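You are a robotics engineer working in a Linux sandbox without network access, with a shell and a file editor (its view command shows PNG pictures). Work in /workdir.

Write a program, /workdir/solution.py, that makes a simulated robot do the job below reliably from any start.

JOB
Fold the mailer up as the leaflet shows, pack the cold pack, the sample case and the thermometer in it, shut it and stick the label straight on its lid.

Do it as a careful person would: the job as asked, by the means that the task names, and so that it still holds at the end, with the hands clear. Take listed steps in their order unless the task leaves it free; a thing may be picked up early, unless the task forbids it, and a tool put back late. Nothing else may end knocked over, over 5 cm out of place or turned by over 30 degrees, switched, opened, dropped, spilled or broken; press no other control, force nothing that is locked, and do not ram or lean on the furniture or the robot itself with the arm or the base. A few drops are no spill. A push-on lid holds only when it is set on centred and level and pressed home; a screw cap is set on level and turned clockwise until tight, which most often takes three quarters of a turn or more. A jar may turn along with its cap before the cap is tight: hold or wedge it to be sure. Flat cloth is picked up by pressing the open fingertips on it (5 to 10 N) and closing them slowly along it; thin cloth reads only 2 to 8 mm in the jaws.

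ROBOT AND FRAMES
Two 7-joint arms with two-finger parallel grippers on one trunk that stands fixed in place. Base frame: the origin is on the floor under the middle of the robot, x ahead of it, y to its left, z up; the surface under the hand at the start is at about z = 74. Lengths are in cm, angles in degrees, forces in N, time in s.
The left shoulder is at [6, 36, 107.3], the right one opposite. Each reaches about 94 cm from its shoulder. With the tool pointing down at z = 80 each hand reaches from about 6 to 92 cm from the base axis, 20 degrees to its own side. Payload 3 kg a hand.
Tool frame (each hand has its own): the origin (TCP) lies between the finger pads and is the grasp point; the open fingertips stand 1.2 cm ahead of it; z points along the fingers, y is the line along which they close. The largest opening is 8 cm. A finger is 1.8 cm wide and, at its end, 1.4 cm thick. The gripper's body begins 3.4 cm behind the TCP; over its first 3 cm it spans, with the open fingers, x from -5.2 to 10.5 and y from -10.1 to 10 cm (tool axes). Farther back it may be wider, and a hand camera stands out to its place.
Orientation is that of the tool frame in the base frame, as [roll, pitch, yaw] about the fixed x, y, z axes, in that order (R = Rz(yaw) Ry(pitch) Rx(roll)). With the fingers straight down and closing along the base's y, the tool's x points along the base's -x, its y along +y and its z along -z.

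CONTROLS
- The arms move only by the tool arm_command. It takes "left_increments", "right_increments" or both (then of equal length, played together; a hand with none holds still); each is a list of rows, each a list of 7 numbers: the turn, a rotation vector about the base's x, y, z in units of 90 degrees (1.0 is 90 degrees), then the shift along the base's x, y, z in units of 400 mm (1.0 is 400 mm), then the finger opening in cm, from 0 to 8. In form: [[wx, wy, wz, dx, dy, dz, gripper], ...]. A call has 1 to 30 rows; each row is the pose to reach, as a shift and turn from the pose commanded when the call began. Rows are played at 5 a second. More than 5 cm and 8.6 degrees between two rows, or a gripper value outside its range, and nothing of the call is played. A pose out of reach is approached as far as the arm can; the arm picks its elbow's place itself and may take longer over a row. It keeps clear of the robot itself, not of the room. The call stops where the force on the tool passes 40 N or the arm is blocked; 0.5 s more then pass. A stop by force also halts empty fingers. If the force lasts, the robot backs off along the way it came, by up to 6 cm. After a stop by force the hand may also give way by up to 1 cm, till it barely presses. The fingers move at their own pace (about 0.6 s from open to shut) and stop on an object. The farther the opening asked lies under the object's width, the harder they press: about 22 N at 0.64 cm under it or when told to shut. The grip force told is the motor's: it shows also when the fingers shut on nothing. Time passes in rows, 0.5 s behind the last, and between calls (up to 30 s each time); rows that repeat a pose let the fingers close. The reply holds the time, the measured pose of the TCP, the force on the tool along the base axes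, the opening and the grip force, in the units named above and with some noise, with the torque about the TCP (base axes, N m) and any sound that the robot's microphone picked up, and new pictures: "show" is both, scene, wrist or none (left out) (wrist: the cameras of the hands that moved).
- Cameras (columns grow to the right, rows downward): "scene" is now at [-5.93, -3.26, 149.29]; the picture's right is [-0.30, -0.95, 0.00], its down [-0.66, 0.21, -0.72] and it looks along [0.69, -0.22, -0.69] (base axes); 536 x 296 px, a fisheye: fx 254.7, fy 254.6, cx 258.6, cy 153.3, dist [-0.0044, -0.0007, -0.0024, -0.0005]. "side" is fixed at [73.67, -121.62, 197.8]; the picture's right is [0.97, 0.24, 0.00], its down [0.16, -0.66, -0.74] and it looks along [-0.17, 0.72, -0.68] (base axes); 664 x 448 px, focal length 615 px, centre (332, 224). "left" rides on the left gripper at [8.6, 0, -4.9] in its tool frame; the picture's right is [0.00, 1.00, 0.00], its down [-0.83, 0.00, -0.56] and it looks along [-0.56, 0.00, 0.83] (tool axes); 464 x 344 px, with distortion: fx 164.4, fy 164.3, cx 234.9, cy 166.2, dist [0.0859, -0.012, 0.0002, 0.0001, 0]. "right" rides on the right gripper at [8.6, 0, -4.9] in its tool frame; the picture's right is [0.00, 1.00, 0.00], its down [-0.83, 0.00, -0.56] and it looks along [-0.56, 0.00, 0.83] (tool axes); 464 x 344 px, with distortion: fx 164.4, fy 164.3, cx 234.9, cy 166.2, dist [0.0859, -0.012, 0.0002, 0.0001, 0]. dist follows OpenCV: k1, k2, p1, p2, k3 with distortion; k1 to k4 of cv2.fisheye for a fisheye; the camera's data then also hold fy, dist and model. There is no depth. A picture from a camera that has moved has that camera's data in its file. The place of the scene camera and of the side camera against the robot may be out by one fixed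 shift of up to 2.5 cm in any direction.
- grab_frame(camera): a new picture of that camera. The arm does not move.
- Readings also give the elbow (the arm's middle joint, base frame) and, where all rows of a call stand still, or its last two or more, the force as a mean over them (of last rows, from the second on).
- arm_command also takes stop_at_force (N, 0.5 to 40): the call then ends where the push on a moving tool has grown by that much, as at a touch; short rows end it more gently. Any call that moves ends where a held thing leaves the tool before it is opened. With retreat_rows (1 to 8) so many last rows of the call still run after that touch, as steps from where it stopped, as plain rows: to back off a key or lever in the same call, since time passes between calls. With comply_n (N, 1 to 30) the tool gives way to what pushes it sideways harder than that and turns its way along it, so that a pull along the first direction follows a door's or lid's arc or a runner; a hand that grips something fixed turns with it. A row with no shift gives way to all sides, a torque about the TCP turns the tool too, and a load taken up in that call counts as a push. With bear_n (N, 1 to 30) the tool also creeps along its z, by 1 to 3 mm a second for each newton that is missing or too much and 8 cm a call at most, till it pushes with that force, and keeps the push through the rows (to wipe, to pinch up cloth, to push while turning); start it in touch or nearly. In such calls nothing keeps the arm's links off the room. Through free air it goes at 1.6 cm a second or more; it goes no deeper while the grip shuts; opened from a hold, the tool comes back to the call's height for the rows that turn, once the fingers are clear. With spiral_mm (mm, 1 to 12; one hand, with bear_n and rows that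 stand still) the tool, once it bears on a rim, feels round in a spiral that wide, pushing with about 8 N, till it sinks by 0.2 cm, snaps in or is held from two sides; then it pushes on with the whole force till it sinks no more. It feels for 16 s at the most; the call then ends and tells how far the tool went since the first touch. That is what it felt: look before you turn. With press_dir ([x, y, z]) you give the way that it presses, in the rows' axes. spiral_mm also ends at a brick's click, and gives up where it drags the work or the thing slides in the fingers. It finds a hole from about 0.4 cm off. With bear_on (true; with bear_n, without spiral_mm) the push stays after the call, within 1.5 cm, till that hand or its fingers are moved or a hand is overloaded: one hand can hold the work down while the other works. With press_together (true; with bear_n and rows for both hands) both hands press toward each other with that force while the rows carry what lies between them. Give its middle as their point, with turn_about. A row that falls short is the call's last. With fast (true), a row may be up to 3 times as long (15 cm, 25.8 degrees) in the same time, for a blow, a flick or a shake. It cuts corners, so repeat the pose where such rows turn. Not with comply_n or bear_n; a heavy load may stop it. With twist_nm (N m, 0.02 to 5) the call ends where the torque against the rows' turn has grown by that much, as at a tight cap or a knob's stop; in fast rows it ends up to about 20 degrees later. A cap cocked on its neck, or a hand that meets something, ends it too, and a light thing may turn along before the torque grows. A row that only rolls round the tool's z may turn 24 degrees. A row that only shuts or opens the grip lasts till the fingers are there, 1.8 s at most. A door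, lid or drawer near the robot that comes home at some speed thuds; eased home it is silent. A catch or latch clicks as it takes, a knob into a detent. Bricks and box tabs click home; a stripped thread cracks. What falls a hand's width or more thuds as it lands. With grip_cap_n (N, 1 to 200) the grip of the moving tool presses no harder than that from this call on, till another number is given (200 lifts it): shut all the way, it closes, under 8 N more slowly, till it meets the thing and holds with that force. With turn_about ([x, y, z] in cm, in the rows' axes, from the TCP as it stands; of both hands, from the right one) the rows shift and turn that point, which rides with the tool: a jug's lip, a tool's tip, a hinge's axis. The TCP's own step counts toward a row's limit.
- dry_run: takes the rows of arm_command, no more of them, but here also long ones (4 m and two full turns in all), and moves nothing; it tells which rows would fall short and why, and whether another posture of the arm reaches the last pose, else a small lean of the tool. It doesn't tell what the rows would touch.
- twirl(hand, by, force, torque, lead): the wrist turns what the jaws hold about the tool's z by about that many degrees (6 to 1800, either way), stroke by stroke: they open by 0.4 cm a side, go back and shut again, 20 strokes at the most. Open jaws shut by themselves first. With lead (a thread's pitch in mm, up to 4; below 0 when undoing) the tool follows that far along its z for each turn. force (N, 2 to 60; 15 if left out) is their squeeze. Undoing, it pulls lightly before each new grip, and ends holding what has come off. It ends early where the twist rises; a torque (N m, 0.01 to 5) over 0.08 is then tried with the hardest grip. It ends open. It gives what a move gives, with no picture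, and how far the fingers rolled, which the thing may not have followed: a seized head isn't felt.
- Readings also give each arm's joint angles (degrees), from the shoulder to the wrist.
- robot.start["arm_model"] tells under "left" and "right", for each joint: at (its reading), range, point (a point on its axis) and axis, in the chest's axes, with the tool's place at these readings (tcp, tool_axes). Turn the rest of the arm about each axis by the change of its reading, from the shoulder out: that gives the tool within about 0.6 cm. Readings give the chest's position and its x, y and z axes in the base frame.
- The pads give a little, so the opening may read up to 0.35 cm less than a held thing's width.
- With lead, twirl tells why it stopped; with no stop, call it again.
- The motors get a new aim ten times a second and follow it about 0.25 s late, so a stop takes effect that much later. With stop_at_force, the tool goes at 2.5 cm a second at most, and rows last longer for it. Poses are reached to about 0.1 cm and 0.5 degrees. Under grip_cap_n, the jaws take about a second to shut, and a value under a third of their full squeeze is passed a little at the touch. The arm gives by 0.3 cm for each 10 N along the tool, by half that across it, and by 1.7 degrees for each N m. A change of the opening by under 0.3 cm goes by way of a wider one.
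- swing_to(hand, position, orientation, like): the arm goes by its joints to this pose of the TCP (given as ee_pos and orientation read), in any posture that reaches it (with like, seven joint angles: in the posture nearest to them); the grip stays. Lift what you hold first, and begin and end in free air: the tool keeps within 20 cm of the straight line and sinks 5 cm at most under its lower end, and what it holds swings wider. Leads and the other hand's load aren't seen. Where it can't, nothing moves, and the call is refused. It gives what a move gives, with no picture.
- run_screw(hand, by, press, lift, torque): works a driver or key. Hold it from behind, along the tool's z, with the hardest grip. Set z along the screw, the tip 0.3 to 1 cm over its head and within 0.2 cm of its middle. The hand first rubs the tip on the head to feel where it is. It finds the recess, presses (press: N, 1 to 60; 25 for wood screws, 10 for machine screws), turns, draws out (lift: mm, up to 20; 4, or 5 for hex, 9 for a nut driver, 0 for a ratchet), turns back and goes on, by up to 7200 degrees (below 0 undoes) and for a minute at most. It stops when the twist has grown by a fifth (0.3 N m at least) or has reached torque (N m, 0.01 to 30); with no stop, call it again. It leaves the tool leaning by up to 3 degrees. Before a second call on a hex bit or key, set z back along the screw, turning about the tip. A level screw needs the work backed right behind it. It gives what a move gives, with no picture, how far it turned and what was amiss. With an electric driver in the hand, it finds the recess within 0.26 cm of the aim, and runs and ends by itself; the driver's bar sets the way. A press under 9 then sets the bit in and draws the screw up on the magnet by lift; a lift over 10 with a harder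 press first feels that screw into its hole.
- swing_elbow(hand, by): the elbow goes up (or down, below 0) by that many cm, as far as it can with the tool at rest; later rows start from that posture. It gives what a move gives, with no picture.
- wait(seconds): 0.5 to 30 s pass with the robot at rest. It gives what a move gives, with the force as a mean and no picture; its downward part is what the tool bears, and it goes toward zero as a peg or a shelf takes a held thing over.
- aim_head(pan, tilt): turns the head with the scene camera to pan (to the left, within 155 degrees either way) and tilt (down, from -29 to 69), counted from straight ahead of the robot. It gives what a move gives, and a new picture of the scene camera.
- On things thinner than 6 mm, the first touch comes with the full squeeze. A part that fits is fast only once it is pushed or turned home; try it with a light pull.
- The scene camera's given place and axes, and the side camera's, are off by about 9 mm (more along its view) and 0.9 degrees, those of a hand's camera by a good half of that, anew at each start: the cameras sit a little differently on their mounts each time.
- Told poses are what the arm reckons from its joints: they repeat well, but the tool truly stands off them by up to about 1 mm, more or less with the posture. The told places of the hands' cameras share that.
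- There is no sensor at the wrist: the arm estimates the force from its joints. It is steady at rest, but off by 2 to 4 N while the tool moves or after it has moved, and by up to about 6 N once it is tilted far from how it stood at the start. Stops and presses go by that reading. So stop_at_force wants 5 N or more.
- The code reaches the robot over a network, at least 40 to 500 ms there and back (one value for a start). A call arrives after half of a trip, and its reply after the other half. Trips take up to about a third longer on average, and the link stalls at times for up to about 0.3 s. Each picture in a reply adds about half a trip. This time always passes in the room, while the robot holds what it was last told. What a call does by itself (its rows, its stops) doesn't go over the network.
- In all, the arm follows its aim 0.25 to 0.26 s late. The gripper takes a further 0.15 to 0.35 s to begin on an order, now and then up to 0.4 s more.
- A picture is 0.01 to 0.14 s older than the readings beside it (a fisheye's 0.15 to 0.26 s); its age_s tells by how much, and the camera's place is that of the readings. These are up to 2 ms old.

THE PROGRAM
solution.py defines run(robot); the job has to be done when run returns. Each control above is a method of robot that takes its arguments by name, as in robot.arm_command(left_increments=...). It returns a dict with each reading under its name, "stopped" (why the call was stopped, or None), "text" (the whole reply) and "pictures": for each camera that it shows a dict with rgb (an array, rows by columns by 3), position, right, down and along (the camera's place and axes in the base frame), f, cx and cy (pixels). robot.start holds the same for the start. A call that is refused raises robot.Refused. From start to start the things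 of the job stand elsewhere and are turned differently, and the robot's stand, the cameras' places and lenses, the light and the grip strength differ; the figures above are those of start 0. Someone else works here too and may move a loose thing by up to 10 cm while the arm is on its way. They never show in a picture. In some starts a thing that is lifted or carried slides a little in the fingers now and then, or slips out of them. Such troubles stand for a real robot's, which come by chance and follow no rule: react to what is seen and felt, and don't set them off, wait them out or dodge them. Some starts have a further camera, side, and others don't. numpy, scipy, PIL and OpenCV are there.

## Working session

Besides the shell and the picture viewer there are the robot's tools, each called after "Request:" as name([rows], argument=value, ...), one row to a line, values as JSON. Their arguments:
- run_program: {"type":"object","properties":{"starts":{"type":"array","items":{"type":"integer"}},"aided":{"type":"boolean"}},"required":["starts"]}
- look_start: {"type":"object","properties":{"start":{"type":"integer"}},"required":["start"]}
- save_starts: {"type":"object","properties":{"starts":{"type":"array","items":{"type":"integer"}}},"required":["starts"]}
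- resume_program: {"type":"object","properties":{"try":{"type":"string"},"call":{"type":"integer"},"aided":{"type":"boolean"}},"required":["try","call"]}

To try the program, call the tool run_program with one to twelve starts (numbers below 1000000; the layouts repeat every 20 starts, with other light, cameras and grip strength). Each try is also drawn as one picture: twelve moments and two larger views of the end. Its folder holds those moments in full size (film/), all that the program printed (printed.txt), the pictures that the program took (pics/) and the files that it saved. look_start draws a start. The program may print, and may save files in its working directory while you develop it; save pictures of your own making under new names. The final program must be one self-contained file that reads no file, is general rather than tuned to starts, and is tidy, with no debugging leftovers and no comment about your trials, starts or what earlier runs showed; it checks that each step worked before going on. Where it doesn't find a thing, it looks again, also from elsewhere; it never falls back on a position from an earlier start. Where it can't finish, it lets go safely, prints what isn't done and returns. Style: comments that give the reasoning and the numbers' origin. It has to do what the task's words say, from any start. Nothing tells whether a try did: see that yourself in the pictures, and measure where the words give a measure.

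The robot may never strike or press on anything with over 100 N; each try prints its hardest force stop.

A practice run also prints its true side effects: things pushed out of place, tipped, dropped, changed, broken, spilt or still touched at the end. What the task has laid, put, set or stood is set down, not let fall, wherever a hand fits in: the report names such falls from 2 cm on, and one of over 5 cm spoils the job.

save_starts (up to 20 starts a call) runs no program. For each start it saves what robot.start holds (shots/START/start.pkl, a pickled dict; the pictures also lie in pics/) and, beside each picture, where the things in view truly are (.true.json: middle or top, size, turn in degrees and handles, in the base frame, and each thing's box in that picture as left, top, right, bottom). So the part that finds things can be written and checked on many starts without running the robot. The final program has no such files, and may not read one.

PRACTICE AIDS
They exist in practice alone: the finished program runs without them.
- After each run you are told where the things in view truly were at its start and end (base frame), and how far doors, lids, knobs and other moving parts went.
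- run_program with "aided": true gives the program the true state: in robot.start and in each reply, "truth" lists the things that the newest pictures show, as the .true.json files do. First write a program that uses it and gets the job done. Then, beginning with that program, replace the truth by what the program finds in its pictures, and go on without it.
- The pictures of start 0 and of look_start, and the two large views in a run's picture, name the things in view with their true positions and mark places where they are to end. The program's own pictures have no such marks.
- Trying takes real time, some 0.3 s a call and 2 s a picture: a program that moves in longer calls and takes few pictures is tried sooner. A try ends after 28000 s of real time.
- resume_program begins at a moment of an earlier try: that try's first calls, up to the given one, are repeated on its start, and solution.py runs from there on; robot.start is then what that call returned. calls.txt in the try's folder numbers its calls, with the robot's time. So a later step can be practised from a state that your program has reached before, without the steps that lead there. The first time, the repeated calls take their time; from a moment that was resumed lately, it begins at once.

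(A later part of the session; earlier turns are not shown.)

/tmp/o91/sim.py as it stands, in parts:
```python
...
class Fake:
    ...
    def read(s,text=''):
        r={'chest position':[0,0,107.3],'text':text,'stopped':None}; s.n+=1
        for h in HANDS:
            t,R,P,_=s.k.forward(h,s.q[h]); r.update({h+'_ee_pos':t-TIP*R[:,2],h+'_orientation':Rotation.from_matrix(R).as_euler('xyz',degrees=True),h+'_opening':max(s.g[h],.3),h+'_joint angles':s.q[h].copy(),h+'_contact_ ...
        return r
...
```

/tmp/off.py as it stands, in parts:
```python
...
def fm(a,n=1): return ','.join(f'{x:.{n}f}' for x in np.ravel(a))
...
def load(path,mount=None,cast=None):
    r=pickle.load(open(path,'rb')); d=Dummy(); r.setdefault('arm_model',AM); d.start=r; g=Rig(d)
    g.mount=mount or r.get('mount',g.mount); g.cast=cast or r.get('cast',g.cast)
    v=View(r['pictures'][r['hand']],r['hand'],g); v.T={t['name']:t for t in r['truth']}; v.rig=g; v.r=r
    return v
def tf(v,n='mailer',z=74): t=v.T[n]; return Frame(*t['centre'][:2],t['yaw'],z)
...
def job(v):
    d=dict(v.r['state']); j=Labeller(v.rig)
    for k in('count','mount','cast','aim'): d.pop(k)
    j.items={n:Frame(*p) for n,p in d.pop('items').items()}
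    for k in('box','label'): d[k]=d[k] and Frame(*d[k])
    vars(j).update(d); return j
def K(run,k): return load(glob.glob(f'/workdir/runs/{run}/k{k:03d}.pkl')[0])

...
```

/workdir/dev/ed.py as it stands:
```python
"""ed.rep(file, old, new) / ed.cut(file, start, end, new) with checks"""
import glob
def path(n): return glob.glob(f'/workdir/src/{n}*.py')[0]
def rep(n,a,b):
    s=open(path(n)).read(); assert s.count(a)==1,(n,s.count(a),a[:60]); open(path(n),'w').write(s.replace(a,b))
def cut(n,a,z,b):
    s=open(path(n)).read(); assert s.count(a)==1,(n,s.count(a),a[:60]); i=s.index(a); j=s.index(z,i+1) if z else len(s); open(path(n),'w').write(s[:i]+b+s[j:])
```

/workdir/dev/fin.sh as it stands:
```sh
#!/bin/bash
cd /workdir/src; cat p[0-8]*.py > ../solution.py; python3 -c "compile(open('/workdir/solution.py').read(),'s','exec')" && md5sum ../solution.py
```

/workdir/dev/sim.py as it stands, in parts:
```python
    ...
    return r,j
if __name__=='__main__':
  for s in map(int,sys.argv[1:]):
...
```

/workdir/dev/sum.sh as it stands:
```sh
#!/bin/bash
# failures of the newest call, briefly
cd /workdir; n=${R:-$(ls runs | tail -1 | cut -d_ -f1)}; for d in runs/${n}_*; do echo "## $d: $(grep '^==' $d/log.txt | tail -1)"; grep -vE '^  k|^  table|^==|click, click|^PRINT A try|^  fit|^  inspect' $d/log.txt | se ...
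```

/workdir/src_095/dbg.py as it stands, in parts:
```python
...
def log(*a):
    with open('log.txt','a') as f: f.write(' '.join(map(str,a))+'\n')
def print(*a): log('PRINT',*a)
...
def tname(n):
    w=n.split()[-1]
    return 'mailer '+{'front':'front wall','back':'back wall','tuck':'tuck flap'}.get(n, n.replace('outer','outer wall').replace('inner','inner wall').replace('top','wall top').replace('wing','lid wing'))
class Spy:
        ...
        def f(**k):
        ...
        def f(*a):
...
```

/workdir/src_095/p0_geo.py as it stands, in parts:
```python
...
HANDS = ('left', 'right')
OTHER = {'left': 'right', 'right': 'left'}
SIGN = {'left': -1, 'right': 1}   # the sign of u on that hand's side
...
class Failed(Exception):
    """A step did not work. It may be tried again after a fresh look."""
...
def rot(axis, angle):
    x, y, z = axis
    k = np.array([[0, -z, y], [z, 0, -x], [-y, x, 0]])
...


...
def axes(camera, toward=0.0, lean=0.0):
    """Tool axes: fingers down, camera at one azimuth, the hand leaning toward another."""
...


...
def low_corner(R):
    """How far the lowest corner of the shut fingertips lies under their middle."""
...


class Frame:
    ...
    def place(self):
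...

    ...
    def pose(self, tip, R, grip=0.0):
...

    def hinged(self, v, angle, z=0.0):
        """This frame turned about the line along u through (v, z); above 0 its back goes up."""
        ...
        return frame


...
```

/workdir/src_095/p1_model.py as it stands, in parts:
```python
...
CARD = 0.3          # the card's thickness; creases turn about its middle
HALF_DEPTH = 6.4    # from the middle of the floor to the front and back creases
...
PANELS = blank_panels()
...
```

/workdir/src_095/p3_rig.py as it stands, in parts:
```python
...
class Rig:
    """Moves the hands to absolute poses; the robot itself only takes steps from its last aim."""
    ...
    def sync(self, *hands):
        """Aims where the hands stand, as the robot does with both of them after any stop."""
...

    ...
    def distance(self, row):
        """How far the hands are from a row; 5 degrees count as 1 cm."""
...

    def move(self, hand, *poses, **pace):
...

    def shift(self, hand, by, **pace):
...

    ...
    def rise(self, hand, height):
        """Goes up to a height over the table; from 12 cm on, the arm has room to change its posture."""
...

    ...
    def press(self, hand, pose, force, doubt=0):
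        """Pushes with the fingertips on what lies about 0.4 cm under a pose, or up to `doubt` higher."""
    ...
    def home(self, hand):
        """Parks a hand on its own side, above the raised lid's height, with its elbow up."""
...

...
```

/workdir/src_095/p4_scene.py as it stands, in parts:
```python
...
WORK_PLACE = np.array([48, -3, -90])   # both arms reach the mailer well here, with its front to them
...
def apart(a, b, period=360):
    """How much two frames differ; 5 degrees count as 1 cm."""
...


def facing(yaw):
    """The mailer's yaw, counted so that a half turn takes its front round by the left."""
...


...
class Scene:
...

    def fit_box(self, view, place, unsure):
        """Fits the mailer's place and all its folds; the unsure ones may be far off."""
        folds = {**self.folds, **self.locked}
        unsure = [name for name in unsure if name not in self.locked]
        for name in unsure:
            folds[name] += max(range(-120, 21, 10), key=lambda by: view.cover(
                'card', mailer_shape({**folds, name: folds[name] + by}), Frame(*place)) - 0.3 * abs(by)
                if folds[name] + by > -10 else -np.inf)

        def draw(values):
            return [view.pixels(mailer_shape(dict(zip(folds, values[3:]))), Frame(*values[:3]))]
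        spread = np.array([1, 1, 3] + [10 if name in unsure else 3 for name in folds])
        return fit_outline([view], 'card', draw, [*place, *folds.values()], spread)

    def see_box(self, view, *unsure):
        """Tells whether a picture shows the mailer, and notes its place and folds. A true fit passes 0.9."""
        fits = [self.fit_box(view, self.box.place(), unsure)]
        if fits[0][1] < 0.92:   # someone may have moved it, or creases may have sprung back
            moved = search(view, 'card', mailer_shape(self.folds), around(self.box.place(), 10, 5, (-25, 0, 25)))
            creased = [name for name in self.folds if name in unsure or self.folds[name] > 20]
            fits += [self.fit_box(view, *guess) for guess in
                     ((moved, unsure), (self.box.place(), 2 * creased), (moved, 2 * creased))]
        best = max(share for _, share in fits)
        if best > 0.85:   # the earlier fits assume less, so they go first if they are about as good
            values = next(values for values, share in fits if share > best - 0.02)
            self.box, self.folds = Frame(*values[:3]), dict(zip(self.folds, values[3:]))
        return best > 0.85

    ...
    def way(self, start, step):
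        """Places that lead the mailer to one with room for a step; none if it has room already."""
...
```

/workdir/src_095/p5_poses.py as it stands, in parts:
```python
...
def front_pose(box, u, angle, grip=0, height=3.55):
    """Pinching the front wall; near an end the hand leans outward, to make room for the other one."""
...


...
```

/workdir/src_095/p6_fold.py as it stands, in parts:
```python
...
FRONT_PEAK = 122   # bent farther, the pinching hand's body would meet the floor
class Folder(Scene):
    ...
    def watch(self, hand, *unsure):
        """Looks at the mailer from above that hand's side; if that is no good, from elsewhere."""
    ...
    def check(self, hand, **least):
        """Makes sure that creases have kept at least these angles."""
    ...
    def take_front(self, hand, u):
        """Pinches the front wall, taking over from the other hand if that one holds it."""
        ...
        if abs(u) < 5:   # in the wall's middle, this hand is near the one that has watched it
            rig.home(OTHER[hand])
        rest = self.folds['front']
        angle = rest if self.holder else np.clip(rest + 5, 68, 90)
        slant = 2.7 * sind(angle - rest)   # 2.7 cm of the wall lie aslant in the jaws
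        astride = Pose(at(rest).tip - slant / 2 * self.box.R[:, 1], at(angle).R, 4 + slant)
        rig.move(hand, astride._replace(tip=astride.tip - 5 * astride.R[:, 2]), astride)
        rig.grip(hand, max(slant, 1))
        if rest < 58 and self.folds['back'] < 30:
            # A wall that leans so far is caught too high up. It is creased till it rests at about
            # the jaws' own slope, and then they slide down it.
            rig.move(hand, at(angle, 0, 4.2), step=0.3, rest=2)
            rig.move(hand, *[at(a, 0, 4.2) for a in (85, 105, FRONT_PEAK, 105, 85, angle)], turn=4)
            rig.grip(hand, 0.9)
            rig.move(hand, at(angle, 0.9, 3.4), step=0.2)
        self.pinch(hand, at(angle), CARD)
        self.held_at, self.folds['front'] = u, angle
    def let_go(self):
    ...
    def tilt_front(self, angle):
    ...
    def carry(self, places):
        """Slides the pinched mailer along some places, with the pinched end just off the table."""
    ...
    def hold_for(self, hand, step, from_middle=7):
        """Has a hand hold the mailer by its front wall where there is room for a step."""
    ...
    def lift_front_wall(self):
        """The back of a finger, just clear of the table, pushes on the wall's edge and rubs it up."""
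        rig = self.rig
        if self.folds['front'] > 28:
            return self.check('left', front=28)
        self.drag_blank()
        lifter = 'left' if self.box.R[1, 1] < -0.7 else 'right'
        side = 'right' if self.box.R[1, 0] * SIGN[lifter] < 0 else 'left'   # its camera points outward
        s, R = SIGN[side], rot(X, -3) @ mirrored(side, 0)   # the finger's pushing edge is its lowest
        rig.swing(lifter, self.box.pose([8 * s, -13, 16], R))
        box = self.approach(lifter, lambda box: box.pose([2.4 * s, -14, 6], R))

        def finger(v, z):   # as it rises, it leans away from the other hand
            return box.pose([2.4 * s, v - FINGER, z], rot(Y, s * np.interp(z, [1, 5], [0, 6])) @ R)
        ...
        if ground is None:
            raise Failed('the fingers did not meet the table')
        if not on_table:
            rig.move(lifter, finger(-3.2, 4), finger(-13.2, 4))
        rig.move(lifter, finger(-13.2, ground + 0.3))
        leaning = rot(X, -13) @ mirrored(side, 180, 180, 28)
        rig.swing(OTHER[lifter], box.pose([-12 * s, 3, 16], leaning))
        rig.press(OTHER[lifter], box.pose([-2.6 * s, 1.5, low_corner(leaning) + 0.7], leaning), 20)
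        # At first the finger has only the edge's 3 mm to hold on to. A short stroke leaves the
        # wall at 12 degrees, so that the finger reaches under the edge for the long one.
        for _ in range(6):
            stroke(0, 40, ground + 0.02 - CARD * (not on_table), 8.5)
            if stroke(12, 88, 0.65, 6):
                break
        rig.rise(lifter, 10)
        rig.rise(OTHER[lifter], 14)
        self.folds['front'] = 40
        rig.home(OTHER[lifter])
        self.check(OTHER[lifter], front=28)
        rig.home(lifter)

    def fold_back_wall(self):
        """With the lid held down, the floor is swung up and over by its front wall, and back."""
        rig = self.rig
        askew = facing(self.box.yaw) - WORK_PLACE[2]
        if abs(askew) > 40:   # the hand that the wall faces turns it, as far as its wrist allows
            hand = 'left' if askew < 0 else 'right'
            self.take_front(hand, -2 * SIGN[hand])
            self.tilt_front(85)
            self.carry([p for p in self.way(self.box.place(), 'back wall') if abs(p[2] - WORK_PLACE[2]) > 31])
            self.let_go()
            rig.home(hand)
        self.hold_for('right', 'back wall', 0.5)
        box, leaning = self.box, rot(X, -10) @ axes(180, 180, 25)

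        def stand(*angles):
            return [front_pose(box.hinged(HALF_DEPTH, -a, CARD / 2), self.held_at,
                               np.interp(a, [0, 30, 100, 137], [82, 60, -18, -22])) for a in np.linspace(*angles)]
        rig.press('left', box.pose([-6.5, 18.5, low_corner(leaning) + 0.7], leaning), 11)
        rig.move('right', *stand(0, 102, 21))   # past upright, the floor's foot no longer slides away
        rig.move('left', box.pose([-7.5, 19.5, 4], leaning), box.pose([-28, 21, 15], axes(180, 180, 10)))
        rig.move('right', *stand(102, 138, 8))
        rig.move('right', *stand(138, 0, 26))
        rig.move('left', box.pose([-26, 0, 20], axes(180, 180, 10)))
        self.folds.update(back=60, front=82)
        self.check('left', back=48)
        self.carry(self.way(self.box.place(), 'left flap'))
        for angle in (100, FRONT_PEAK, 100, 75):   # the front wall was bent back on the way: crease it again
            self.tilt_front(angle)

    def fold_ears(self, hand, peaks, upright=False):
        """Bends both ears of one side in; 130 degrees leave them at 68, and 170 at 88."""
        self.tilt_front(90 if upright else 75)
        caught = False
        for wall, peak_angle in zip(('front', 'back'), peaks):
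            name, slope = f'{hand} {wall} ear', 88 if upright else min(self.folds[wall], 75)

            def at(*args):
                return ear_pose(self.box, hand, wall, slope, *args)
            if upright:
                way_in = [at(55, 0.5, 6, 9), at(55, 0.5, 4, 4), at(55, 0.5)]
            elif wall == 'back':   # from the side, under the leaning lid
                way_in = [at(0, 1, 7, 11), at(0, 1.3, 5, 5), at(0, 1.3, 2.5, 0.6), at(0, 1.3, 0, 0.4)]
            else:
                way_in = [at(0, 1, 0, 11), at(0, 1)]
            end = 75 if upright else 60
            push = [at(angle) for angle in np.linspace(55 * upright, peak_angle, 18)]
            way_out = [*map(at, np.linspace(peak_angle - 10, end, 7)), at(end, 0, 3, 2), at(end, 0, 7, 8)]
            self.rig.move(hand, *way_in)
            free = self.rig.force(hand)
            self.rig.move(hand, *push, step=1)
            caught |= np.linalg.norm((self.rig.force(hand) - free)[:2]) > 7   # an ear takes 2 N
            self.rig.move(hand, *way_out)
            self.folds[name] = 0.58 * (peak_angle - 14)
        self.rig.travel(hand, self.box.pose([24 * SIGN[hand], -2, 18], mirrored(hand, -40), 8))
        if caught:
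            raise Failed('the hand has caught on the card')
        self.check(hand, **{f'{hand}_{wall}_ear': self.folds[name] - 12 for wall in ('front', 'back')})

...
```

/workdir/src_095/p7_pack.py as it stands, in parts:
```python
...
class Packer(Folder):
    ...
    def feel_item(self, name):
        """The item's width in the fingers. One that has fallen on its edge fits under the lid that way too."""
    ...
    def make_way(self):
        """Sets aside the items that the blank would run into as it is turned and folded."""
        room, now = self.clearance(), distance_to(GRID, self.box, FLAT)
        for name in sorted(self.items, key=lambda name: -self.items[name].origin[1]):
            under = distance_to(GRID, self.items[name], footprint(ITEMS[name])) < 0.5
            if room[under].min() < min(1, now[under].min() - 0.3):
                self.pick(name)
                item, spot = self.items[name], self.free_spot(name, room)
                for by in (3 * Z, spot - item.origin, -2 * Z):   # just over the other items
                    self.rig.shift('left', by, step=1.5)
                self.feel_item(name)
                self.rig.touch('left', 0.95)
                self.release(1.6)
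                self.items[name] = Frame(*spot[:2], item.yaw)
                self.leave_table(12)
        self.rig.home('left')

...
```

```bash
cd /workdir/dev && cat > e.py <<'E'
from ed import *
cut('p6','    def fold_back_wall(self):','    def fold_ears(','''    def swing_floor(self):
        """With the lid held down, the floor is swung up and over by its front wall, and back."""
        rig, box, leaning = self.rig, self.box, rot(X, -10) @ axes(180, 180, 25)
        arc = [front_pose(box.hinged(HALF_DEPTH, -a, CARD / 2), self.held_at,
                          np.interp(a, [0, 30, 100, 137], [82, 60, -18, -22])) for a in np.linspace(0, 138, 28)]
        rig.press('left', box.pose([-6.5, 18.5, low_corner(leaning) + 0.7], leaning), 11)
        try:
            rig.move('right', *arc[:21])   # past upright, the floor's foot no longer slides away
            rig.move('left', box.pose([-7.5, 19.5, 4], leaning), box.pose([-28, 21, 15], axes(180, 180, 10)))
            rig.move('right', *arc[21:])
            self.folds.update(back=60, front=82)
        finally:   # let go in the air, the mailer would topple over
            reached = np.argmin([rig.distance({'right': pose}) for pose in arc])
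            rig.move('right', *arc[reached:0:-1])
            rig.move('right', arc[0], step=0.2)   # a soft landing
        rig.move('left', box.pose([-26, 0, 20], axes(180, 180, 10)))

    def fold_back_wall(self):
        """Turns the blank to face the robot, and creases it behind the floor."""
        askew = facing(self.box.yaw) - WORK_PLACE[2]
        if abs(askew) > 40:   # the hand that the wall faces turns it, as far as its wrist allows
            hand = 'left' if askew < 0 else 'right'
            self.take_front(hand, -2 * SIGN[hand])
            self.tilt_front(85)
            self.carry([p for p in self.way(self.box.place(), 'back wall') if abs(p[2] - WORK_PLACE[2]) > 31])
            self.let_go()
            self.rig.home(hand)
        self.hold_for('right', 'back wall', 0.5)
        if self.folds['back'] < 48:
            self.swing_floor()
        self.check('left', back=48)
        self.carry(self.way(self.box.place(), 'left flap'))
        for angle in (100, FRONT_PEAK, 100, 75):   # the front wall was bent back on the way: crease it again
            self.tilt_front(angle)

''')
rep('p6',"if rest < 58 and self.folds['back'] < 30:","if rest < 58 and abs(u) < 5:")
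rep('p4','''    def fit_box(self, view, place, unsure):
        """Fits the mailer's place and all its folds; the unsure ones may be far off."""''','''    def fit_box(self, view, place, unsure, beyond=20):
        """Fits the mailer's place and all its folds; the unsure ones may be far less, or so much beyond."""''')
rep('p4',"range(-120, 21, 10)","range(-120, beyond + 1, 10)")
rep('p4','''                     ((moved, unsure), (self.box.place(), 2 * creased), (moved, 2 * creased))]
''','''                     ((moved, unsure), (self.box.place(), 2 * creased), (moved, 2 * creased))]
            if max(share for _, share in fits) < 0.88:   # a step that broke off may have left any panel bent
                fits += [self.fit_box(view, place, 2 * list(self.folds), 70) for place in (self.box.place(), moved)]
''')
rep('p7','''                for by in (3 * Z, spot - item.origin, -2 * Z):   # just over the other items
                    self.rig.shift('left', by, step=1.5)
                self.feel_item(name)
''','''                for by in (3 * Z, spot - item.origin, -2 * Z):   # just over the other items
                    self.rig.shift('left', by, step=1.5)
                    self.feel_item(name)
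''')
E
python3 e.py && cat > t.py <<'E'
from off import *
import re
def tname(n): return 'mailer '+{'front':'front wall','back':'back wall','tuck':'tuck flap'}.get(n, n.replace('outer','outer wall').replace('inner','inner wall').replace('top','wall top').replace('wing','lid wing'))
def short(n): return ''.join(w[0] for w in n.split()).upper()
def test(run,k,zero=()):
    v=K(run,k); j=job(v); j.folds=dict(j.folds)
    for n in zero: j.folds[n]=0.
    sh=[]; f=j.fit_box
    def g(*a): r=f(*a); sh.append(r[1]); return r
    j.fit_box=g; t=time.time(); ok=j.see_box(v)
    bad=[f"{short(n)}={a:.0f}/{v.T[tname(n)]['now']:.0f}" for n,a in j.folds.items() if tname(n) in v.T and (abs(a-v.T[tname(n)]['now'])>12 or n in zero)]
    print(run,k,ok,fm(sh,2),'d',round(apart(j.box,tf(v)),1),*bad,f'{time.time()-t:.1f}s')
if __name__=='__main__':
  for run in ('095_start105','095_start132'):
    L=open(f'/workdir/runs/{run}/log.txt').read().split('FAIL')[1]
    for k in re.findall(r'^  k(\d+)[lr] ',L,re.M)[:3]: test(run,int(k))
  N={short(n):n for n in PANELS if n!='floor'}
  for run in ('095_start120','095_start138'):
    seen=set()
    for l in open(f'/workdir/runs/{run}/log.txt'):
        m=re.match(r'  k(\d+)[lr] ',l)
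        if m:
            new=[N[a] for a,b in re.findall(r' ([A-Z]+)=-?\d+/(\d+)',l) if int(b)>20 and N[a] not in seen]
            seen|=set(new)
            if new: test(run,int(m[1]),new)
E
python3 t.py
```

```text
095_start105 21 True 0.47,0.47,0.63,0.64,0.97,0.97 d 0.2 2.5s
095_start105 22 True 0.50,0.46,0.60,0.58,0.99,0.96 d 0.2 2.4s
095_start105 23 True 0.49,0.49,0.70,0.70,0.91,0.90 d 0.4 2.3s
095_start132 18 True 0.46,0.49,0.65,0.65,0.98,0.96 d 0.3 2.2s
095_start132 19 True 0.47,0.50,0.61,0.61,0.96,0.94 d 0.2 2.5s
095_start132 20 True 0.46,0.46,0.70,0.70,0.92,0.92 d 0.1 2.3s
095_start120 14 True 0.82,0.82,0.82,0.82,0.99,0.99 d 0.1 F=41/46 T=18/0 1.9s
095_start120 20 True 0.54,0.55,0.56,0.56,0.97,0.97 d 0.1 B=54/55 2.3s
095_start120 24 True 0.85,0.85,0.86,0.86,0.99,0.99 d 0.3 LFE=19/87 LBE=60/87 2.1s
095_start120 27 True 0.99 d 0.2 LO=-0/43 0.2s
095_start120 28 True 0.99 d 0.3 RFE=4/70 0.3s
095_start120 30 True 0.95 d 0.1 RBE=0/65 0.2s
095_start120 31 True 0.97 d 0.1 LT=81/86 0.2s
095_start120 32 True 0.97 d 0.1 LI=99/93 0.2s
095_start120 45 True 0.95 d 0.3 RO=89/90 RT=81/88 RI=99/92 0.2s
095_start120 71 True 0.85,0.85,0.85,0.85,0.97,0.97 d 0.2 RW=40/90 1.7s
095_start120 74 True 0.83,0.83,0.83,0.83,0.96,0.96 d 0.2 T=34/30 2.1s
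095_start120 78 True 0.85,0.83,0.85,0.83,0.97,0.96 d 0.1 LW=50/88 1.6s
095_start120 86 True 0.70,0.71,0.71,0.70,0.93,0.95 d 0.4 L=84/91 2.1s
095_start138 14 True 0.84,0.83,0.84,0.83,0.99,0.99 d 0.1 F=33/34 2.1s
095_start138 18 True 0.53,0.54,0.54,0.54,0.95,0.96 d 0.2 B=56/56 2.1s
095_start138 22 True 0.84,0.84,0.85,0.84,0.96,0.95 d 0.2 LFE=11/89 LBE=59/88 2.2s
095_start138 24 True 0.55,0.40,0.58,0.51,0.96,0.62 d 0.6 LO=47/44 2.3s
095_start138 26 True 0.90,0.90,0.90,0.90 d 0.3 RFE=4/71 1.4s
095_start138 28 True 0.95 d 0.2 RBE=0/68 0.2s
095_start138 29 True 0.98 d 0.3 LT=81/85 0.2s
095_start138 30 True 0.96 d 0.3 LI=99/94 0.2s
095_start138 45 True 0.96 d 0.2 RO=89/90 RT=81/90 RI=99/90 0.2s
095_start138 71 True 0.87,0.88,0.87,0.88,1.00,0.99 d 0.2 RW=40/90 1.6s
095_start138 74 True 0.86,0.86,0.86,0.86,0.99,0.99 d 0.2 T=32/30 2.1s
095_start138 78 True 0.81,0.83,0.83,0.84,0.92,0.92 d 0.3 LW=50/90 1.9s
095_start138 86 True 0.71,0.71,0.75,0.76,0.99,0.98 d 0.2 L=90/92 2.1s
```

```bash
cd /workdir/dev && cat > e.py <<'E'
from ed import *
rep('p6','''        if self.folds['front'] > 28:
            return self.check('left', front=28)
''','''        if self.folds['front'] > 28:   # a try that broke off may have done it
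            self.watch('left', 'front')
            if self.folds['front'] > 28:
                return
''')
rep('p6','''        rig.rise(OTHER[lifter], 14)
        self.folds['front'] = 40
''','''        rig.rise(OTHER[lifter], 14)
''')
rep('p6','''        # At first the finger has only the edge's''','''        self.folds['front'] = 40
        # At first the finger has only the edge's''')
E
python3 e.py; cat mk.py; cat > ../src/x.py <<'E'

# inject one failure in the floor swing
_mv=Rig.move; INJ=[None,0]
def mv(s,hand,*poses,**pace):
    names=[f.name for f in traceback.extract_stack()]
    if INJ[0] is None:
        INJ[0]=int(round(s.robot.start['left_ee_pos'][0]*100))%4; log('INJECT kind',INJ[0])
    _mv(s,hand,*poses,**pace)
    if names[-2]=='swing_floor' and not INJ[1]:
        kind={21:1,2:2,7:3}.get(len(poses),0 if pace.get('step')==0.2 else -1)
        if kind==INJ[0]:
            INJ[1]=1; s.sync(*HANDS); raise Failed('injected')
Rig.move=mv
E
cd ..; X=1 T=5 dev/mk.py 4; python3 - <<'E'
import pickle,glob
for f in sorted(glob.glob('/workdir/shots/*/start.pkl'),key=lambda s:int(s.split('/')[-2])):
    print(f.split('/')[-2],int(round(pickle.load(open(f,'rb'))['left_ee_pos'][0]*100))%4,end='; ')
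E
```

```text
#!/usr/bin/env python3
"""mk.py [last_step] [state file]: dev build"""
import os,sys,glob,base64,re
last=int(sys.argv[1]) if len(sys.argv)>1 else 99; res=None; first=0
if len(sys.argv)>2:
    f=sorted(glob.glob(sys.argv[2]))[0]; res=base64.b64encode(open(f,'rb').read()).decode(); first,call=map(int,re.search(r'state(\d+)_(\d+)',f).groups()); print('resume',f,'call',call)
src=''.join(open(f).read() for f in sorted(glob.glob('/workdir/src/p[0-9]*.py'))+['/workdir/src/am.py','/workdir/src/dbg.py']+['/workdir/src/x.py']*bool(os.environ.get('X')))
open('/workdir/solution.py','w').write(src+f'TRIES={os.environ.get("T",1)}; FIRST={first}; LAST_STEP={last}; RESUME={res!r}\n')
compile(src,'s','exec')
0 3; 1 2; 2 1; 3 0; 4 0; 5 3; 6 2; 7 1; 8 0; 9 2; 10 0; 11 3; 12 0; 13 1; 14 0; 15 0; 16 2; 17 0; 18 1; 19 0; 
```

Request:
run_program(starts=[0,1,2,4,12], aided=true)

```text
start 0: the program ran to its end; ended at 480 s after 275 calls; force stops 0; side effects: send box front is still touched; picture: runs/096_start0/film.png
truly, at the start (base frame, cm): mailer middle [49.9, 4.4, 74.1], turned 162.0 degrees; cold pack middle [59.8, 40.0, 74.9], turned -135.0 degrees; mailer inside top [49.7, 4.0, 74.3], turned 162.0 degrees; sample case middle [45.7, 44.7, 75.0], turned -59.0 degrees; thermometer middle [53.7, 23.0, 74.8], turned 170.0 degrees; label middle [50.3, -37.3, 81.5], turned -69.0 degrees; mailer back wall middle [46.9, -4.7, 74.1], turned to -0.0 degrees (shut 90.0, open 0.0); mailer lid middle [44.1, -13.6, 74.1], turned to 0.0 degrees (shut 90.0, open 0.0); mailer left back ear middle [59.2, -8.5, 74.1], turned to 0.0 degrees (shut 90.0, open 0.0); mailer left lid wing middle [55.0, -17.3, 74.1], turned to 0.0 degrees (shut 90.0, open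 0.0); mailer left outer wall middle [62.7, 0.3, 74.1], turned to 0.0 degrees (shut 90.0, open 0.0); mailer tuck flap middle [41.3, -22.2, 74.1], turned to -0.0 degrees (shut 90.0, open 0.0); mailer left wall top middle [66.0, -0.8, 74.1], turned to 0.0 degrees (shut 90.0, open 0.0); mailer right lid wing middle [33.0, -10.2, 74.1], turned to 0.0 degrees (shut 90.0, open 0.0); mailer right back ear middle [34.7, -0.6, 74.1], turned to 0.0 degrees (shut 90.0, open 0.0); mailer left inner wall middle [69.3, -1.8, 74.1], turned to 0.0 degrees (shut 90.0, open 0.0)
truly, at the end (base frame, cm): mailer middle [47.7, -3.0, 74.2], turned -90.0 degrees; cold pack middle [59.8, 40.0, 74.9], turned -135.0 degrees; mailer inside top [48.1, -3.0, 74.3], turned -90.0 degrees; sample case middle [45.7, 44.7, 75.0], turned -59.0 degrees; thermometer middle [65.9, 28.9, 74.8], turned 154.0 degrees; label middle [50.3, -37.3, 81.5], turned -69.0 degrees; mailer right front ear middle [40.5, -15.9, 77.1], turned to -0.0 degrees (shut 90.0, open 0.0); mailer front wall middle [40.5, -3.0, 77.2], turned to 74.6 degrees (shut 90.0, open 0.0); mailer right outer wall middle [47.7, -16.5, 74.2], turned to 0.3 degrees (shut 90.0, open 0.0); mailer right wall top middle [47.7, -20.0, 74.2], turned to -0.0 degrees (shut 90.0, open 0.0); mailer right inner wall middle [47.7, -23.4, 74.2], turned to -0.0 degrees (shut 90.0, open 0.0); mailer right back ear middle [56.0, -15.8, 76.5], turned to 0.0 degrees (shut 90.0, open 0.0); mailer left front ear middle [43.2, 7.1, 77.8], turned to 88.2 degrees (shut 90.0, open 0.0); mailer back wall middle [56.1, -3.0, 76.6], turned to 50.7 degrees (shut 90.0, open 0.0); mailer left back ear middle [53.8, 7.1, 78.3], turned to 88.0 degrees (shut 90.0, open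 0.0); mailer left outer wall middle [47.7, 10.5, 74.2], turned to 0.1 degrees (shut 90.0, open 0.0)
truly, parts that move: mailer back wall turns from 90 (shut) to 0 (open) degrees: -0 at the start, -0 to 136 on the way, 50.7 at the end; mailer lid turns from 90 (shut) to 0 (open) degrees: 0 at the start, 0 to 3.2 on the way, 1.7 at the end; mailer left back ear turns from 90 (shut) to 0 (open) degrees: 0 at the start, 0 to 169.5 on the way, 88 at the end; mailer left lid wing turns from 90 (shut) to 0 (open) degrees: 0 at the start, 0 to 0.3 on the way, 0.3 at the end; mailer left outer wall turns from 90 (shut) to 0 (open) degrees: 0 at the start, -0.6 to 0.2 on the way, 0.1 at the end; mailer tuck flap turns from 90 (shut) to 0 (open) degrees: -0 at the start, -0 to 0.1 on the way, 0.1 at the end; mailer left wall top turns from 90 (shut) to 0 (open) degrees: 0 at the start, 0 to 0 on the way, -0 at the end; mailer right lid wing turns from 90 (shut) to 0 (open) degrees: 0 at the start, 0 to 0.2 on the way, 0.2 at the end

start 1: the program ran to its end; ended at 498 s after 295 calls; force stops 1, the hardest at 40 N; side effects: send box front is still touched; picture: runs/096_start1/film.png
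truly, at the start (base frame, cm): mailer middle [39.5, -2.0, 74.1], turned -118.0 degrees; cold pack middle [60.0, 33.9, 74.9], turned 33.0 degrees; mailer inside top [39.8, -2.2, 74.3], turned -118.0 degrees; sample case middle [40.0, 28.3, 75.0], turned -10.0 degrees; thermometer middle [44.4, 43.6, 74.8], turned 95.0 degrees; label middle [51.1, -34.4, 81.5], turned -114.0 degrees; mailer tuck flap middle [64.1, -15.3, 74.1], turned to -0.0 degrees (shut 90.0, open 0.0); mailer lid middle [56.2, -11.0, 74.1], turned to -0.0 degrees (shut 90.0, open 0.0); mailer left lid wing middle [61.7, -0.9, 74.1], turned to 0.0 degrees (shut 90.0, open 0.0); mailer leaflet middle [84.6, 0.0, 87.3], turned -90.0 degrees; mailer right lid wing middle [50.8, -21.2, 74.1], turned to 0.0 degrees (shut 90.0, open 0.0); mailer back wall middle [47.9, -6.5, 74.1], turned to -0.0 degrees (shut 90.0, open 0.0); mailer left back ear middle [53.9, 4.9, 74.1], turned to 0.0 degrees (shut 90.0, open 0.0); label feeder middle [54.3, -35.8, 77.7], turned -114.0 degrees; mailer right back ear middle [41.7, -17.8, 74.1], turned to 0.0 degrees (shut 90.0, open 0.0); mailer left inner wall middle [49.2, 16.0, 74.1], turned to 0.0 degrees (shut 90.0, open 0.0)
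truly, at the end (base frame, cm): mailer middle [47.9, -2.9, 74.2], turned -89.0 degrees; cold pack middle [60.0, 33.9, 74.9], turned 33.0 degrees; mailer inside top [48.3, -2.9, 74.3], turned -89.0 degrees; sample case middle [70.0, 30.0, 75.0], turned -11.0 degrees; thermometer middle [44.4, 43.6, 74.8], turned 95.0 degrees; label middle [51.1, -34.4, 81.5], turned -114.0 degrees; mailer right front ear middle [40.8, -15.8, 77.1], turned to -0.0 degrees (shut 90.0, open 0.0); mailer front wall middle [40.7, -2.9, 77.2], turned to 74.8 degrees (shut 90.0, open 0.0); mailer right outer wall middle [48.0, -16.4, 74.2], turned to 0.3 degrees (shut 90.0, open 0.0); mailer right wall top middle [48.0, -19.9, 74.2], turned to -0.0 degrees (shut 90.0, open 0.0); mailer right inner wall middle [48.1, -23.3, 74.2], turned to -0.0 degrees (shut 90.0, open 0.0); mailer right back ear middle [56.4, -15.6, 76.4], turned to 0.0 degrees (shut 90.0, open 0.0); mailer left front ear middle [43.4, 7.2, 77.8], turned to 87.7 degrees (shut 90.0, open 0.0); mailer back wall middle [56.4, -2.8, 76.5], turned to 48.4 degrees (shut 90.0, open 0.0); mailer left back ear middle [54.1, 7.3, 78.3], turned to 87.8 degrees (shut 90.0, open 0.0); mailer left outer wall middle [47.8, 10.6, 74.2], turned to 0.2 degrees (shut 90.0, open 0.0)
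truly, parts that move: mailer tuck flap turns from 90 (shut) to 0 (open) degrees: -0 at the start, -0 to 1.2 on the way, 0.9 at the end; mailer lid turns from 90 (shut) to 0 (open) degrees: -0 at the start, -2.9 to 2 on the way, -0.3 at the end; mailer left lid wing turns from 90 (shut) to 0 (open) degrees: 0 at the start, 0 to 0.7 on the way, 0.6 at the end; mailer right lid wing turns from 90 (shut) to 0 (open) degrees: 0 at the start, 0 to 0.1 on the way, 0.1 at the end; mailer back wall turns from 90 (shut) to 0 (open) degrees: -0 at the start, -0 to 135.2 on the way, 48.4 at the end; mailer left back ear turns from 90 (shut) to 0 (open) degrees: 0 at the start, 0 to 169.2 on the way, 87.8 at the end; mailer right back ear turns from 90 (shut) to 0 (open) degrees: 0 at the start, 0 to 0.1 on the way, 0 at the end; mailer left inner wall turns from 90 (shut) to 0 (open) degrees: 0 at the start, 0 to 0 on the way, -0 at the end

start 2: the program ran to its end; ended at 587 s after 330 calls; force stops 1, the hardest at 45 N; side effects: send box front is still touched; picture: runs/096_start2/film.png
truly, at the start (base frame, cm): mailer middle [52.9, -2.4, 74.1], turned -90.0 degrees; cold pack middle [56.8, 33.9, 74.9], turned 95.0 degrees; mailer inside top [53.3, -2.4, 74.3], turned -90.0 degrees; sample case middle [69.3, 25.7, 75.0], turned -29.0 degrees; thermometer middle [67.8, 41.1, 74.8], turned 145.0 degrees; label middle [60.2, -29.9, 81.5], turned -124.0 degrees; label feeder middle [63.1, -31.9, 77.7], turned -124.0 degrees; mailer right back ear middle [62.2, -15.3, 74.1], turned to 0.0 degrees (shut 90.0, open 0.0); mailer right lid wing middle [71.9, -14.1, 74.1], turned to 0.0 degrees (shut 90.0, open 0.0); mailer right wall top middle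 [52.8, -19.3, 74.1], turned to 0.0 degrees (shut 90.0, open 0.0); mailer right outer wall middle [52.8, -15.9, 74.1], turned to 0.0 degrees (shut 90.0, open 0.0); mailer right inner wall middle [52.7, -22.8, 74.1], turned to 0.0 degrees (shut 90.0, open 0.0); mailer back wall middle [62.4, -2.4, 74.1], turned to -0.0 degrees (shut 90.0, open 0.0); mailer lid middle [71.8, -2.5, 74.1], turned to -0.0 degrees (shut 90.0, open 0.0); mailer right front ear middle [43.4, -15.1, 74.1], turned to -0.0 degrees (shut 90.0, open 0.0); mailer left inner wall middle [53.0, 18.1, 74.1], turned to 0.0 degrees (shut 90.0, open 0.0)
truly, at the end (base frame, cm): mailer middle [45.9, -0.7, 74.2], turned -90.0 degrees; cold pack middle [55.0, 39.1, 74.9], turned 95.0 degrees; mailer inside top [46.3, -0.7, 74.3], turned -90.0 degrees; sample case middle [73.0, 26.1, 75.0], turned -29.0 degrees; thermometer middle [67.8, 41.1, 74.8], turned 145.0 degrees; label middle [60.2, -29.9, 81.5], turned -124.0 degrees; mailer right front ear middle [38.7, -13.6, 77.1], turned to -0.0 degrees (shut 90.0, open 0.0); mailer front wall middle [38.7, -0.7, 77.2], turned to 74.6 degrees (shut 90.0, open 0.0); mailer right outer wall middle [45.9, -14.2, 74.2], turned to 0.5 degrees (shut 90.0, open 0.0); mailer right wall top middle [45.9, -17.7, 74.2], turned to -0.2 degrees (shut 90.0, open 0.0); mailer right inner wall middle [45.9, -21.2, 74.2], turned to -0.3 degrees (shut 90.0, open 0.0); mailer right back ear middle [54.3, -13.6, 76.4], turned to 0.1 degrees (shut 90.0, open 0.0); mailer left front ear middle [41.5, 9.4, 77.8], turned to 87.8 degrees (shut 90.0, open 0.0); mailer back wall middle [54.5, -0.8, 76.5], turned to 47.3 degrees (shut 90.0, open 0.0); mailer left back ear middle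 [52.3, 9.3, 78.3], turned to 89.0 degrees (shut 90.0, open 0.0); mailer left outer wall middle [45.9, 12.8, 74.2], turned to 0.1 degrees (shut 90.0, open 0.0)
truly, parts that move: mailer right back ear turns from 90 (shut) to 0 (open) degrees: 0 at the start, 0 to 0.3 on the way, 0.1 at the end; mailer right lid wing turns from 90 (shut) to 0 (open) degrees: 0 at the start, 0 to 0.1 on the way, 0.1 at the end; mailer right wall top turns from 90 (shut) to 0 (open) degrees: 0 at the start, -0.6 to 0 on the way, -0.2 at the end; mailer right outer wall turns from 90 (shut) to 0 (open) degrees: 0 at the start, -1 to 0.6 on the way, 0.5 at the end; mailer right inner wall turns from 90 (shut) to 0 (open) degrees: 0 at the start, -0.4 to 0 on the way, -0.3 at the end; mailer back wall turns from 90 (shut) to 0 (open) degrees: -0 at the start, -0 to 135.6 on the way, 47.3 at the end; mailer lid turns from 90 (shut) to 0 (open) degrees: -0 at the start, -2.5 to 9 on the way, 0.1 at the end; mailer right front ear turns from 90 (shut) to 0 (open) degrees: -0 at the start, -0 to -0 on the way, -0 at the end

start 4: the program ran to its end; ended at 428 s after 216 calls; force stops 0; side effects: send box front is still touched; picture: runs/096_start4/film.png
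truly, at the start (base frame, cm): mailer middle [38.1, -4.2, 74.1], turned -112.0 degrees; cold pack middle [60.7, 26.3, 74.9], turned -154.0 degrees; mailer inside top [38.5, -4.4, 74.3], turned -112.0 degrees; sample case middle [42.6, 44.2, 75.0], turned 91.0 degrees; thermometer middle [42.0, 27.4, 74.8], turned 145.0 degrees; label middle [57.4, -38.0, 81.5], turned -80.0 degrees; mailer lid middle [55.6, -11.4, 74.1], turned to -0.0 degrees (shut 90.0, open 0.0); mailer right lid wing middle [51.4, -22.2, 74.1], turned to 0.0 degrees (shut 90.0, open 0.0); mailer back wall middle [47.0, -7.9, 74.1], turned to -0.0 degrees (shut 90.0, open 0.0); mailer tuck flap middle [64.0, -14.9, 74.1], turned to -0.0 degrees (shut 90.0, open 0.0); mailer right back ear middle [42.0, -19.7, 74.1], turned to 0.0 degrees (shut 90.0, open 0.0); mailer left lid wing middle [60.1, -0.8, 74.1], turned to 0.0 degrees (shut 90.0, open 0.0); mailer left back ear middle [51.7, 4.1, 74.1], turned to 0.0 degrees (shut 90.0, open 0.0); mailer right outer wall middle [33.0, -16.7, 74.1], turned to 0.0 degrees (shut 90.0, open 0.0); label feeder middle [60.9, -37.4, 77.7], turned -80.0 degrees; mailer right wall top middle [31.7, -19.9, 74.1], turned to 0.0 degrees (shut 90.0, open 0.0)
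truly, at the end (base frame, cm): mailer middle [48.1, -2.8, 74.2], turned -90.0 degrees; cold pack middle [60.7, 26.3, 74.9], turned -154.0 degrees; mailer inside top [48.5, -2.8, 74.3], turned -90.0 degrees; sample case middle [42.6, 44.2, 75.0], turned 91.0 degrees; thermometer middle [41.9, 33.9, 74.8], turned 145.0 degrees; label middle [57.4, -38.0, 81.5], turned -80.0 degrees; mailer right front ear middle [40.9, -15.7, 77.1], turned to -0.0 degrees (shut 90.0, open 0.0); mailer front wall middle [40.8, -2.9, 77.2], turned to 74.5 degrees (shut 90.0, open 0.0); mailer right outer wall middle [48.1, -16.3, 74.2], turned to 0.3 degrees (shut 90.0, open 0.0); mailer right wall top middle [48.2, -19.8, 74.2], turned to -0.0 degrees (shut 90.0, open 0.0); mailer right inner wall middle [48.2, -23.2, 74.2], turned to -0.0 degrees (shut 90.0, open 0.0); mailer right back ear middle [56.5, -15.6, 76.5], turned to 0.0 degrees (shut 90.0, open 0.0); mailer left front ear middle [43.6, 7.2, 77.8], turned to 89.7 degrees (shut 90.0, open 0.0); mailer back wall middle [56.5, -2.8, 76.6], turned to 50.4 degrees (shut 90.0, open 0.0); mailer left back ear middle [54.1, 7.2, 78.3], turned to 89.6 degrees (shut 90.0, open 0.0); mailer left outer wall middle [48.0, 10.7, 74.2], turned to 0.0 degrees (shut 90.0, open 0.0)
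truly, parts that move: mailer lid turns from 90 (shut) to 0 (open) degrees: -0 at the start, -0.2 to 1.3 on the way, -0.2 at the end; mailer right lid wing turns from 90 (shut) to 0 (open) degrees: 0 at the start, 0 to 0.1 on the way, 0.1 at the end; mailer back wall turns from 90 (shut) to 0 (open) degrees: -0 at the start, -0 to 136.2 on the way, 50.4 at the end; mailer tuck flap turns from 90 (shut) to 0 (open) degrees: -0 at the start, -0 to 0.1 on the way, 0.1 at the end; mailer right back ear turns from 90 (shut) to 0 (open) degrees: 0 at the start, 0 to 0.1 on the way, 0 at the end; mailer left lid wing turns from 90 (shut) to 0 (open) degrees: 0 at the start, 0 to 0.4 on the way, 0.4 at the end; mailer left back ear turns from 90 (shut) to 0 (open) degrees: 0 at the start, 0 to 170.1 on the way, 89.6 at the end; mailer right outer wall turns from 90 (shut) to 0 (open) degrees: 0 at the start, -0.9 to 0.3 on the way, 0.3 at the end

start 12: the program ran to its end; ended at 359 s after 221 calls; force stops 0; side effects: send box front is still touched; picture: runs/096_start12/film.png
truly, at the start (base frame, cm): mailer middle [39.2, 4.1, 74.1], turned -113.0 degrees; cold pack middle [48.1, 34.2, 74.9], turned 38.0 degrees; mailer inside top [39.6, 3.9, 74.3], turned -113.0 degrees; sample case middle [38.7, 44.4, 75.0], turned 85.0 degrees; thermometer middle [49.7, 47.3, 74.8], turned 38.0 degrees; label middle [61.5, -30.8, 81.5], turned -80.0 degrees; mailer back wall middle [48.0, 0.3, 74.1], turned to -0.0 degrees (shut 90.0, open 0.0); mailer lid middle [56.7, -3.4, 74.1], turned to -0.0 degrees (shut 90.0, open 0.0); mailer right back ear middle [42.9, -11.4, 74.1], turned to 0.0 degrees (shut 90.0, open 0.0); mailer right lid wing middle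 [52.2, -14.0, 74.1], turned to 0.0 degrees (shut 90.0, open 0.0); mailer left inner wall middle [47.3, 22.9, 74.1], turned to 0.0 degrees (shut 90.0, open 0.0); mailer left wall top middle [45.9, 19.7, 74.1], turned to 0.0 degrees (shut 90.0, open 0.0); mailer right outer wall middle [33.9, -8.3, 74.1], turned to 0.0 degrees (shut 90.0, open 0.0); mailer left front ear middle [35.6, 19.6, 74.1], turned to -0.0 degrees (shut 90.0, open 0.0); mailer tuck flap middle [65.0, -6.9, 74.1], turned to -0.0 degrees (shut 90.0, open 0.0); mailer right wall top middle [32.6, -11.5, 74.1], turned to 0.0 degrees (shut 90.0, open 0.0)
truly, at the end (base frame, cm): mailer middle [48.0, -3.0, 74.2], turned -90.0 degrees; cold pack middle [59.2, 36.8, 74.9], turned 38.0 degrees; mailer inside top [48.4, -3.0, 74.3], turned -90.0 degrees; sample case middle [38.7, 44.4, 75.0], turned 85.0 degrees; thermometer middle [49.7, 47.3, 74.8], turned 38.0 degrees; label middle [61.5, -30.8, 81.5], turned -80.0 degrees; mailer right front ear middle [40.9, -15.9, 77.1], turned to -0.0 degrees (shut 90.0, open 0.0); mailer front wall middle [40.8, -3.0, 77.2], turned to 74.7 degrees (shut 90.0, open 0.0); mailer right outer wall middle [48.1, -16.5, 74.2], turned to 0.3 degrees (shut 90.0, open 0.0); mailer right wall top middle [48.1, -20.0, 74.2], turned to -0.1 degrees (shut 90.0, open 0.0); mailer right inner wall middle [48.1, -23.4, 74.2], turned to -0.0 degrees (shut 90.0, open 0.0); mailer right back ear middle [56.5, -15.8, 76.4], turned to 0.0 degrees (shut 90.0, open 0.0); mailer left front ear middle [43.6, 7.1, 77.8], turned to 87.1 degrees (shut 90.0, open 0.0); mailer back wall middle [56.5, -2.9, 76.5], turned to 49.0 degrees (shut 90.0, open 0.0); mailer left back ear middle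 [54.2, 7.1, 78.3], turned to 88.2 degrees (shut 90.0, open 0.0); mailer left outer wall middle [48.0, 10.5, 74.2], turned to 0.1 degrees (shut 90.0, open 0.0)
truly, parts that move: mailer back wall turns from 90 (shut) to 0 (open) degrees: -0 at the start, -0 to 134.9 on the way, 49 at the end; mailer lid turns from 90 (shut) to 0 (open) degrees: -0 at the start, -0.3 to 4.2 on the way, -0.3 at the end; mailer right back ear turns from 90 (shut) to 0 (open) degrees: 0 at the start, 0 to 0.1 on the way, 0 at the end; mailer right lid wing turns from 90 (shut) to 0 (open) degrees: 0 at the start, 0 to 0.1 on the way, 0.1 at the end; mailer left inner wall turns from 90 (shut) to 0 (open) degrees: 0 at the start, 0 to 0 on the way, -0 at the end; mailer left wall top turns from 90 (shut) to 0 (open) degrees: 0 at the start, -0.1 to 0 on the way, -0.1 at the end; mailer right outer wall turns from 90 (shut) to 0 (open) degrees: 0 at the start, -0.1 to 0.3 on the way, 0.3 at the end; mailer left front ear turns from 90 (shut) to 0 (open) degrees: -0 at the start, -0 to 167.9 on the way, 87.1 at the end
```

```bash
cd /workdir && H=9 W=200 dev/sum.sh; for s in 1 2; do grep -E '^  k[0-9]+[lr]|^==|FAIL' runs/096_start$s/log.txt | sed -n '/== 3/,/== 4/p' | cut -c1-120; done
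```

```text
## runs/096_start0: == 4 fold the left ears call 244 t=424
INJECT kind 3
   TEXT 41 make_way:1738 stopped in row 2 (left hand): the held thing left the tool
FAIL Failed('the thermometer is not in the fingers') make_way:1739 feel_item:1701
  truth [49.9, 4.4, 74.1] 162.0
FAIL Failed('injected') fold_back_wall:1400 swing_floor:1380 mv:2177
  truth BW=55 FW=81 [42.0, -2.9, 74.1] -90.0
## runs/096_start1: == 4 fold the left ears call 263 t=439
INJECT kind 2
   TEXT 77 lift_front_wall:1362 stopped in row 9 (left hand): the force on the tool passed its limit at 40 N 
FAIL Failed('injected') fold_back_wall:1400 swing_floor:1379 mv:2177
  truth BW=47 FW=81 [43.1, -2.8, 74.1] -90.0
   TEXT 209 hold_for:1287 take_front:1248 stopped in row 3 (right hand): the held thing left the tool
## runs/096_start12: == 4 fold the left ears call 189 t=303
INJECT kind 0
   TEXT 105 hold_for:1287 take_front:1248 stopped in row 2 (right hand): the held thing left the tool
FAIL Failed('injected') fold_back_wall:1400 swing_floor:1385 mv:2177
  truth BW=54 FW=80 [43.1, 0.1, 74.3] -90.0
## runs/096_start2: == 4 fold the left ears call 300 t=529
INJECT kind 1
   TEXT 138 hold_for:1287 take_front:1252 stopped in row 3 (right hand): the held thing left the tool
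FAIL Failed('injected') fold_back_wall:1400 swing_floor:1378 mv:2177
  truth BW=4 FW=78 [45.6, -0.9, 74.6] -90.0
   TEXT 231 fold_back_wall:1400 swing_floor:1380 stopped in row 6 (right hand): the force on the tool passed its limit at 45 N 
FAIL Failed('the arm stopped: stopped in row 6 (right hand): the force on the tool passed its limit at 45 N ') fold_back_wall:1400 swing_floor:1380 mv:2173
  truth BW=38 FW=80 [46.0, -0.6, 74.3] -90.0
## runs/096_start4: == 4 fold the left ears call 184 t=361
INJECT kind 0
FAIL Failed('injected') fold_back_wall:1400 swing_floor:1385 mv:2177
  truth BW=56 FW=81 [42.1, -2.8, 74.1] -90.0
07:06:47
== 3 fold the back wall call 140 t=228
  k17l 0.99 40,-3,246 err -0.0,-0.0,-0.5
  k18l 0.99 40,-3,247 err -0.0,-0.0,-0.5
  k19l 1.00 43,-3,-90 err -0.1,-0.0,-0.4 F=82/82
FAIL Failed('injected') fold_back_wall:1400 swing_floor:1379 mv:2177
== 3 fold the back wall call 200 t=325
  k20l 1.00 44,-3,-89 err -0.2,-0.0,-0.3 F=36/31 B=46/48
  k21l 0.99 44,-3,-89 err -0.1,-0.0,-0.3
  k22l 0.99 43,-3,-90 err -0.1,-0.0,0.2 F=83/82
  k23l 0.99 43,-3,-90 err -0.1,-0.1,0.0 B=53/55
== 4 fold the left ears call 263 t=439
== 3 fold the back wall call 128 t=221
  k16l 1.00 54,-2,274 err -0.0,-0.2,-0.4
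  k17l 1.00 54,-2,274 err 0.0,-0.2,-0.4
  k18l 1.00 45,-1,-90 err -0.1,-0.2,0.3 F=83/83
FAIL Failed('injected') fold_back_wall:1400 swing_floor:1378 mv:2177
== 3 fold the back wall call 188 t=322
  k19l 0.94 47,-1,-90 err 0.1,-0.4,-0.3 F=29/26 B=-2/13
  k20l 0.95 47,-1,-90 err 0.1,-0.4,-0.3
  k21l 0.95 46,-1,-90 err 0.0,-0.2,0.2 F=81/80 B=18/18
FAIL Failed('the arm stopped: stopped in row 6 (right hand): the force on the tool passed its limit at 45 N (the reading
== 3 fold the back wall call 247 t=429
  k22l 1.00 47,-1,-90 err -0.2,-0.2,-0.6 F=32/29 B=34/38
  k23l 0.99 47,-1,-89 err -0.1,-0.2,-0.4
  k24l 0.98 46,-1,-90 err -0.1,-0.2,0.4 F=81/81
  k25l 0.98 46,-1,-90 err -0.1,-0.1,0.1 B=52/55
== 4 fold the left ears call 300 t=529
```

```bash
cd /workdir/dev && cat > e.py <<'E'
from ed import *
rep('p6',"        if self.folds['back'] < 48:\n","        if self.folds['back'] < 52:   # a whole swing leaves it at 55, with the lid's weight on it\n")
E
python3 e.py; cd ..; dev/fin.sh; rm -rf src_097; cp -r src src_097; cp solution.py solution_097.py; python3 -m pyflakes solution.py 2>&1 | head; grep -nE 'truth|open\(|pickle|imwrite|log\(' solution.py
```

```text
be022d2af1ed7c209ef4c7b1a8ec76d2  ../solution.py
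python3.13: No module named pyflakes
255:        """log(red / green), log(green / blue) and log(green); the 6 calms the noise of the dark."""
256:        r, g, b = np.log(self.rgb + 6).transpose(2, 0, 1)
328:            contrast = np.linalg.norm(np.log((rgb[:, :-12] + 6) / (rgb[:, 12:] + 6)), axis=2)
```

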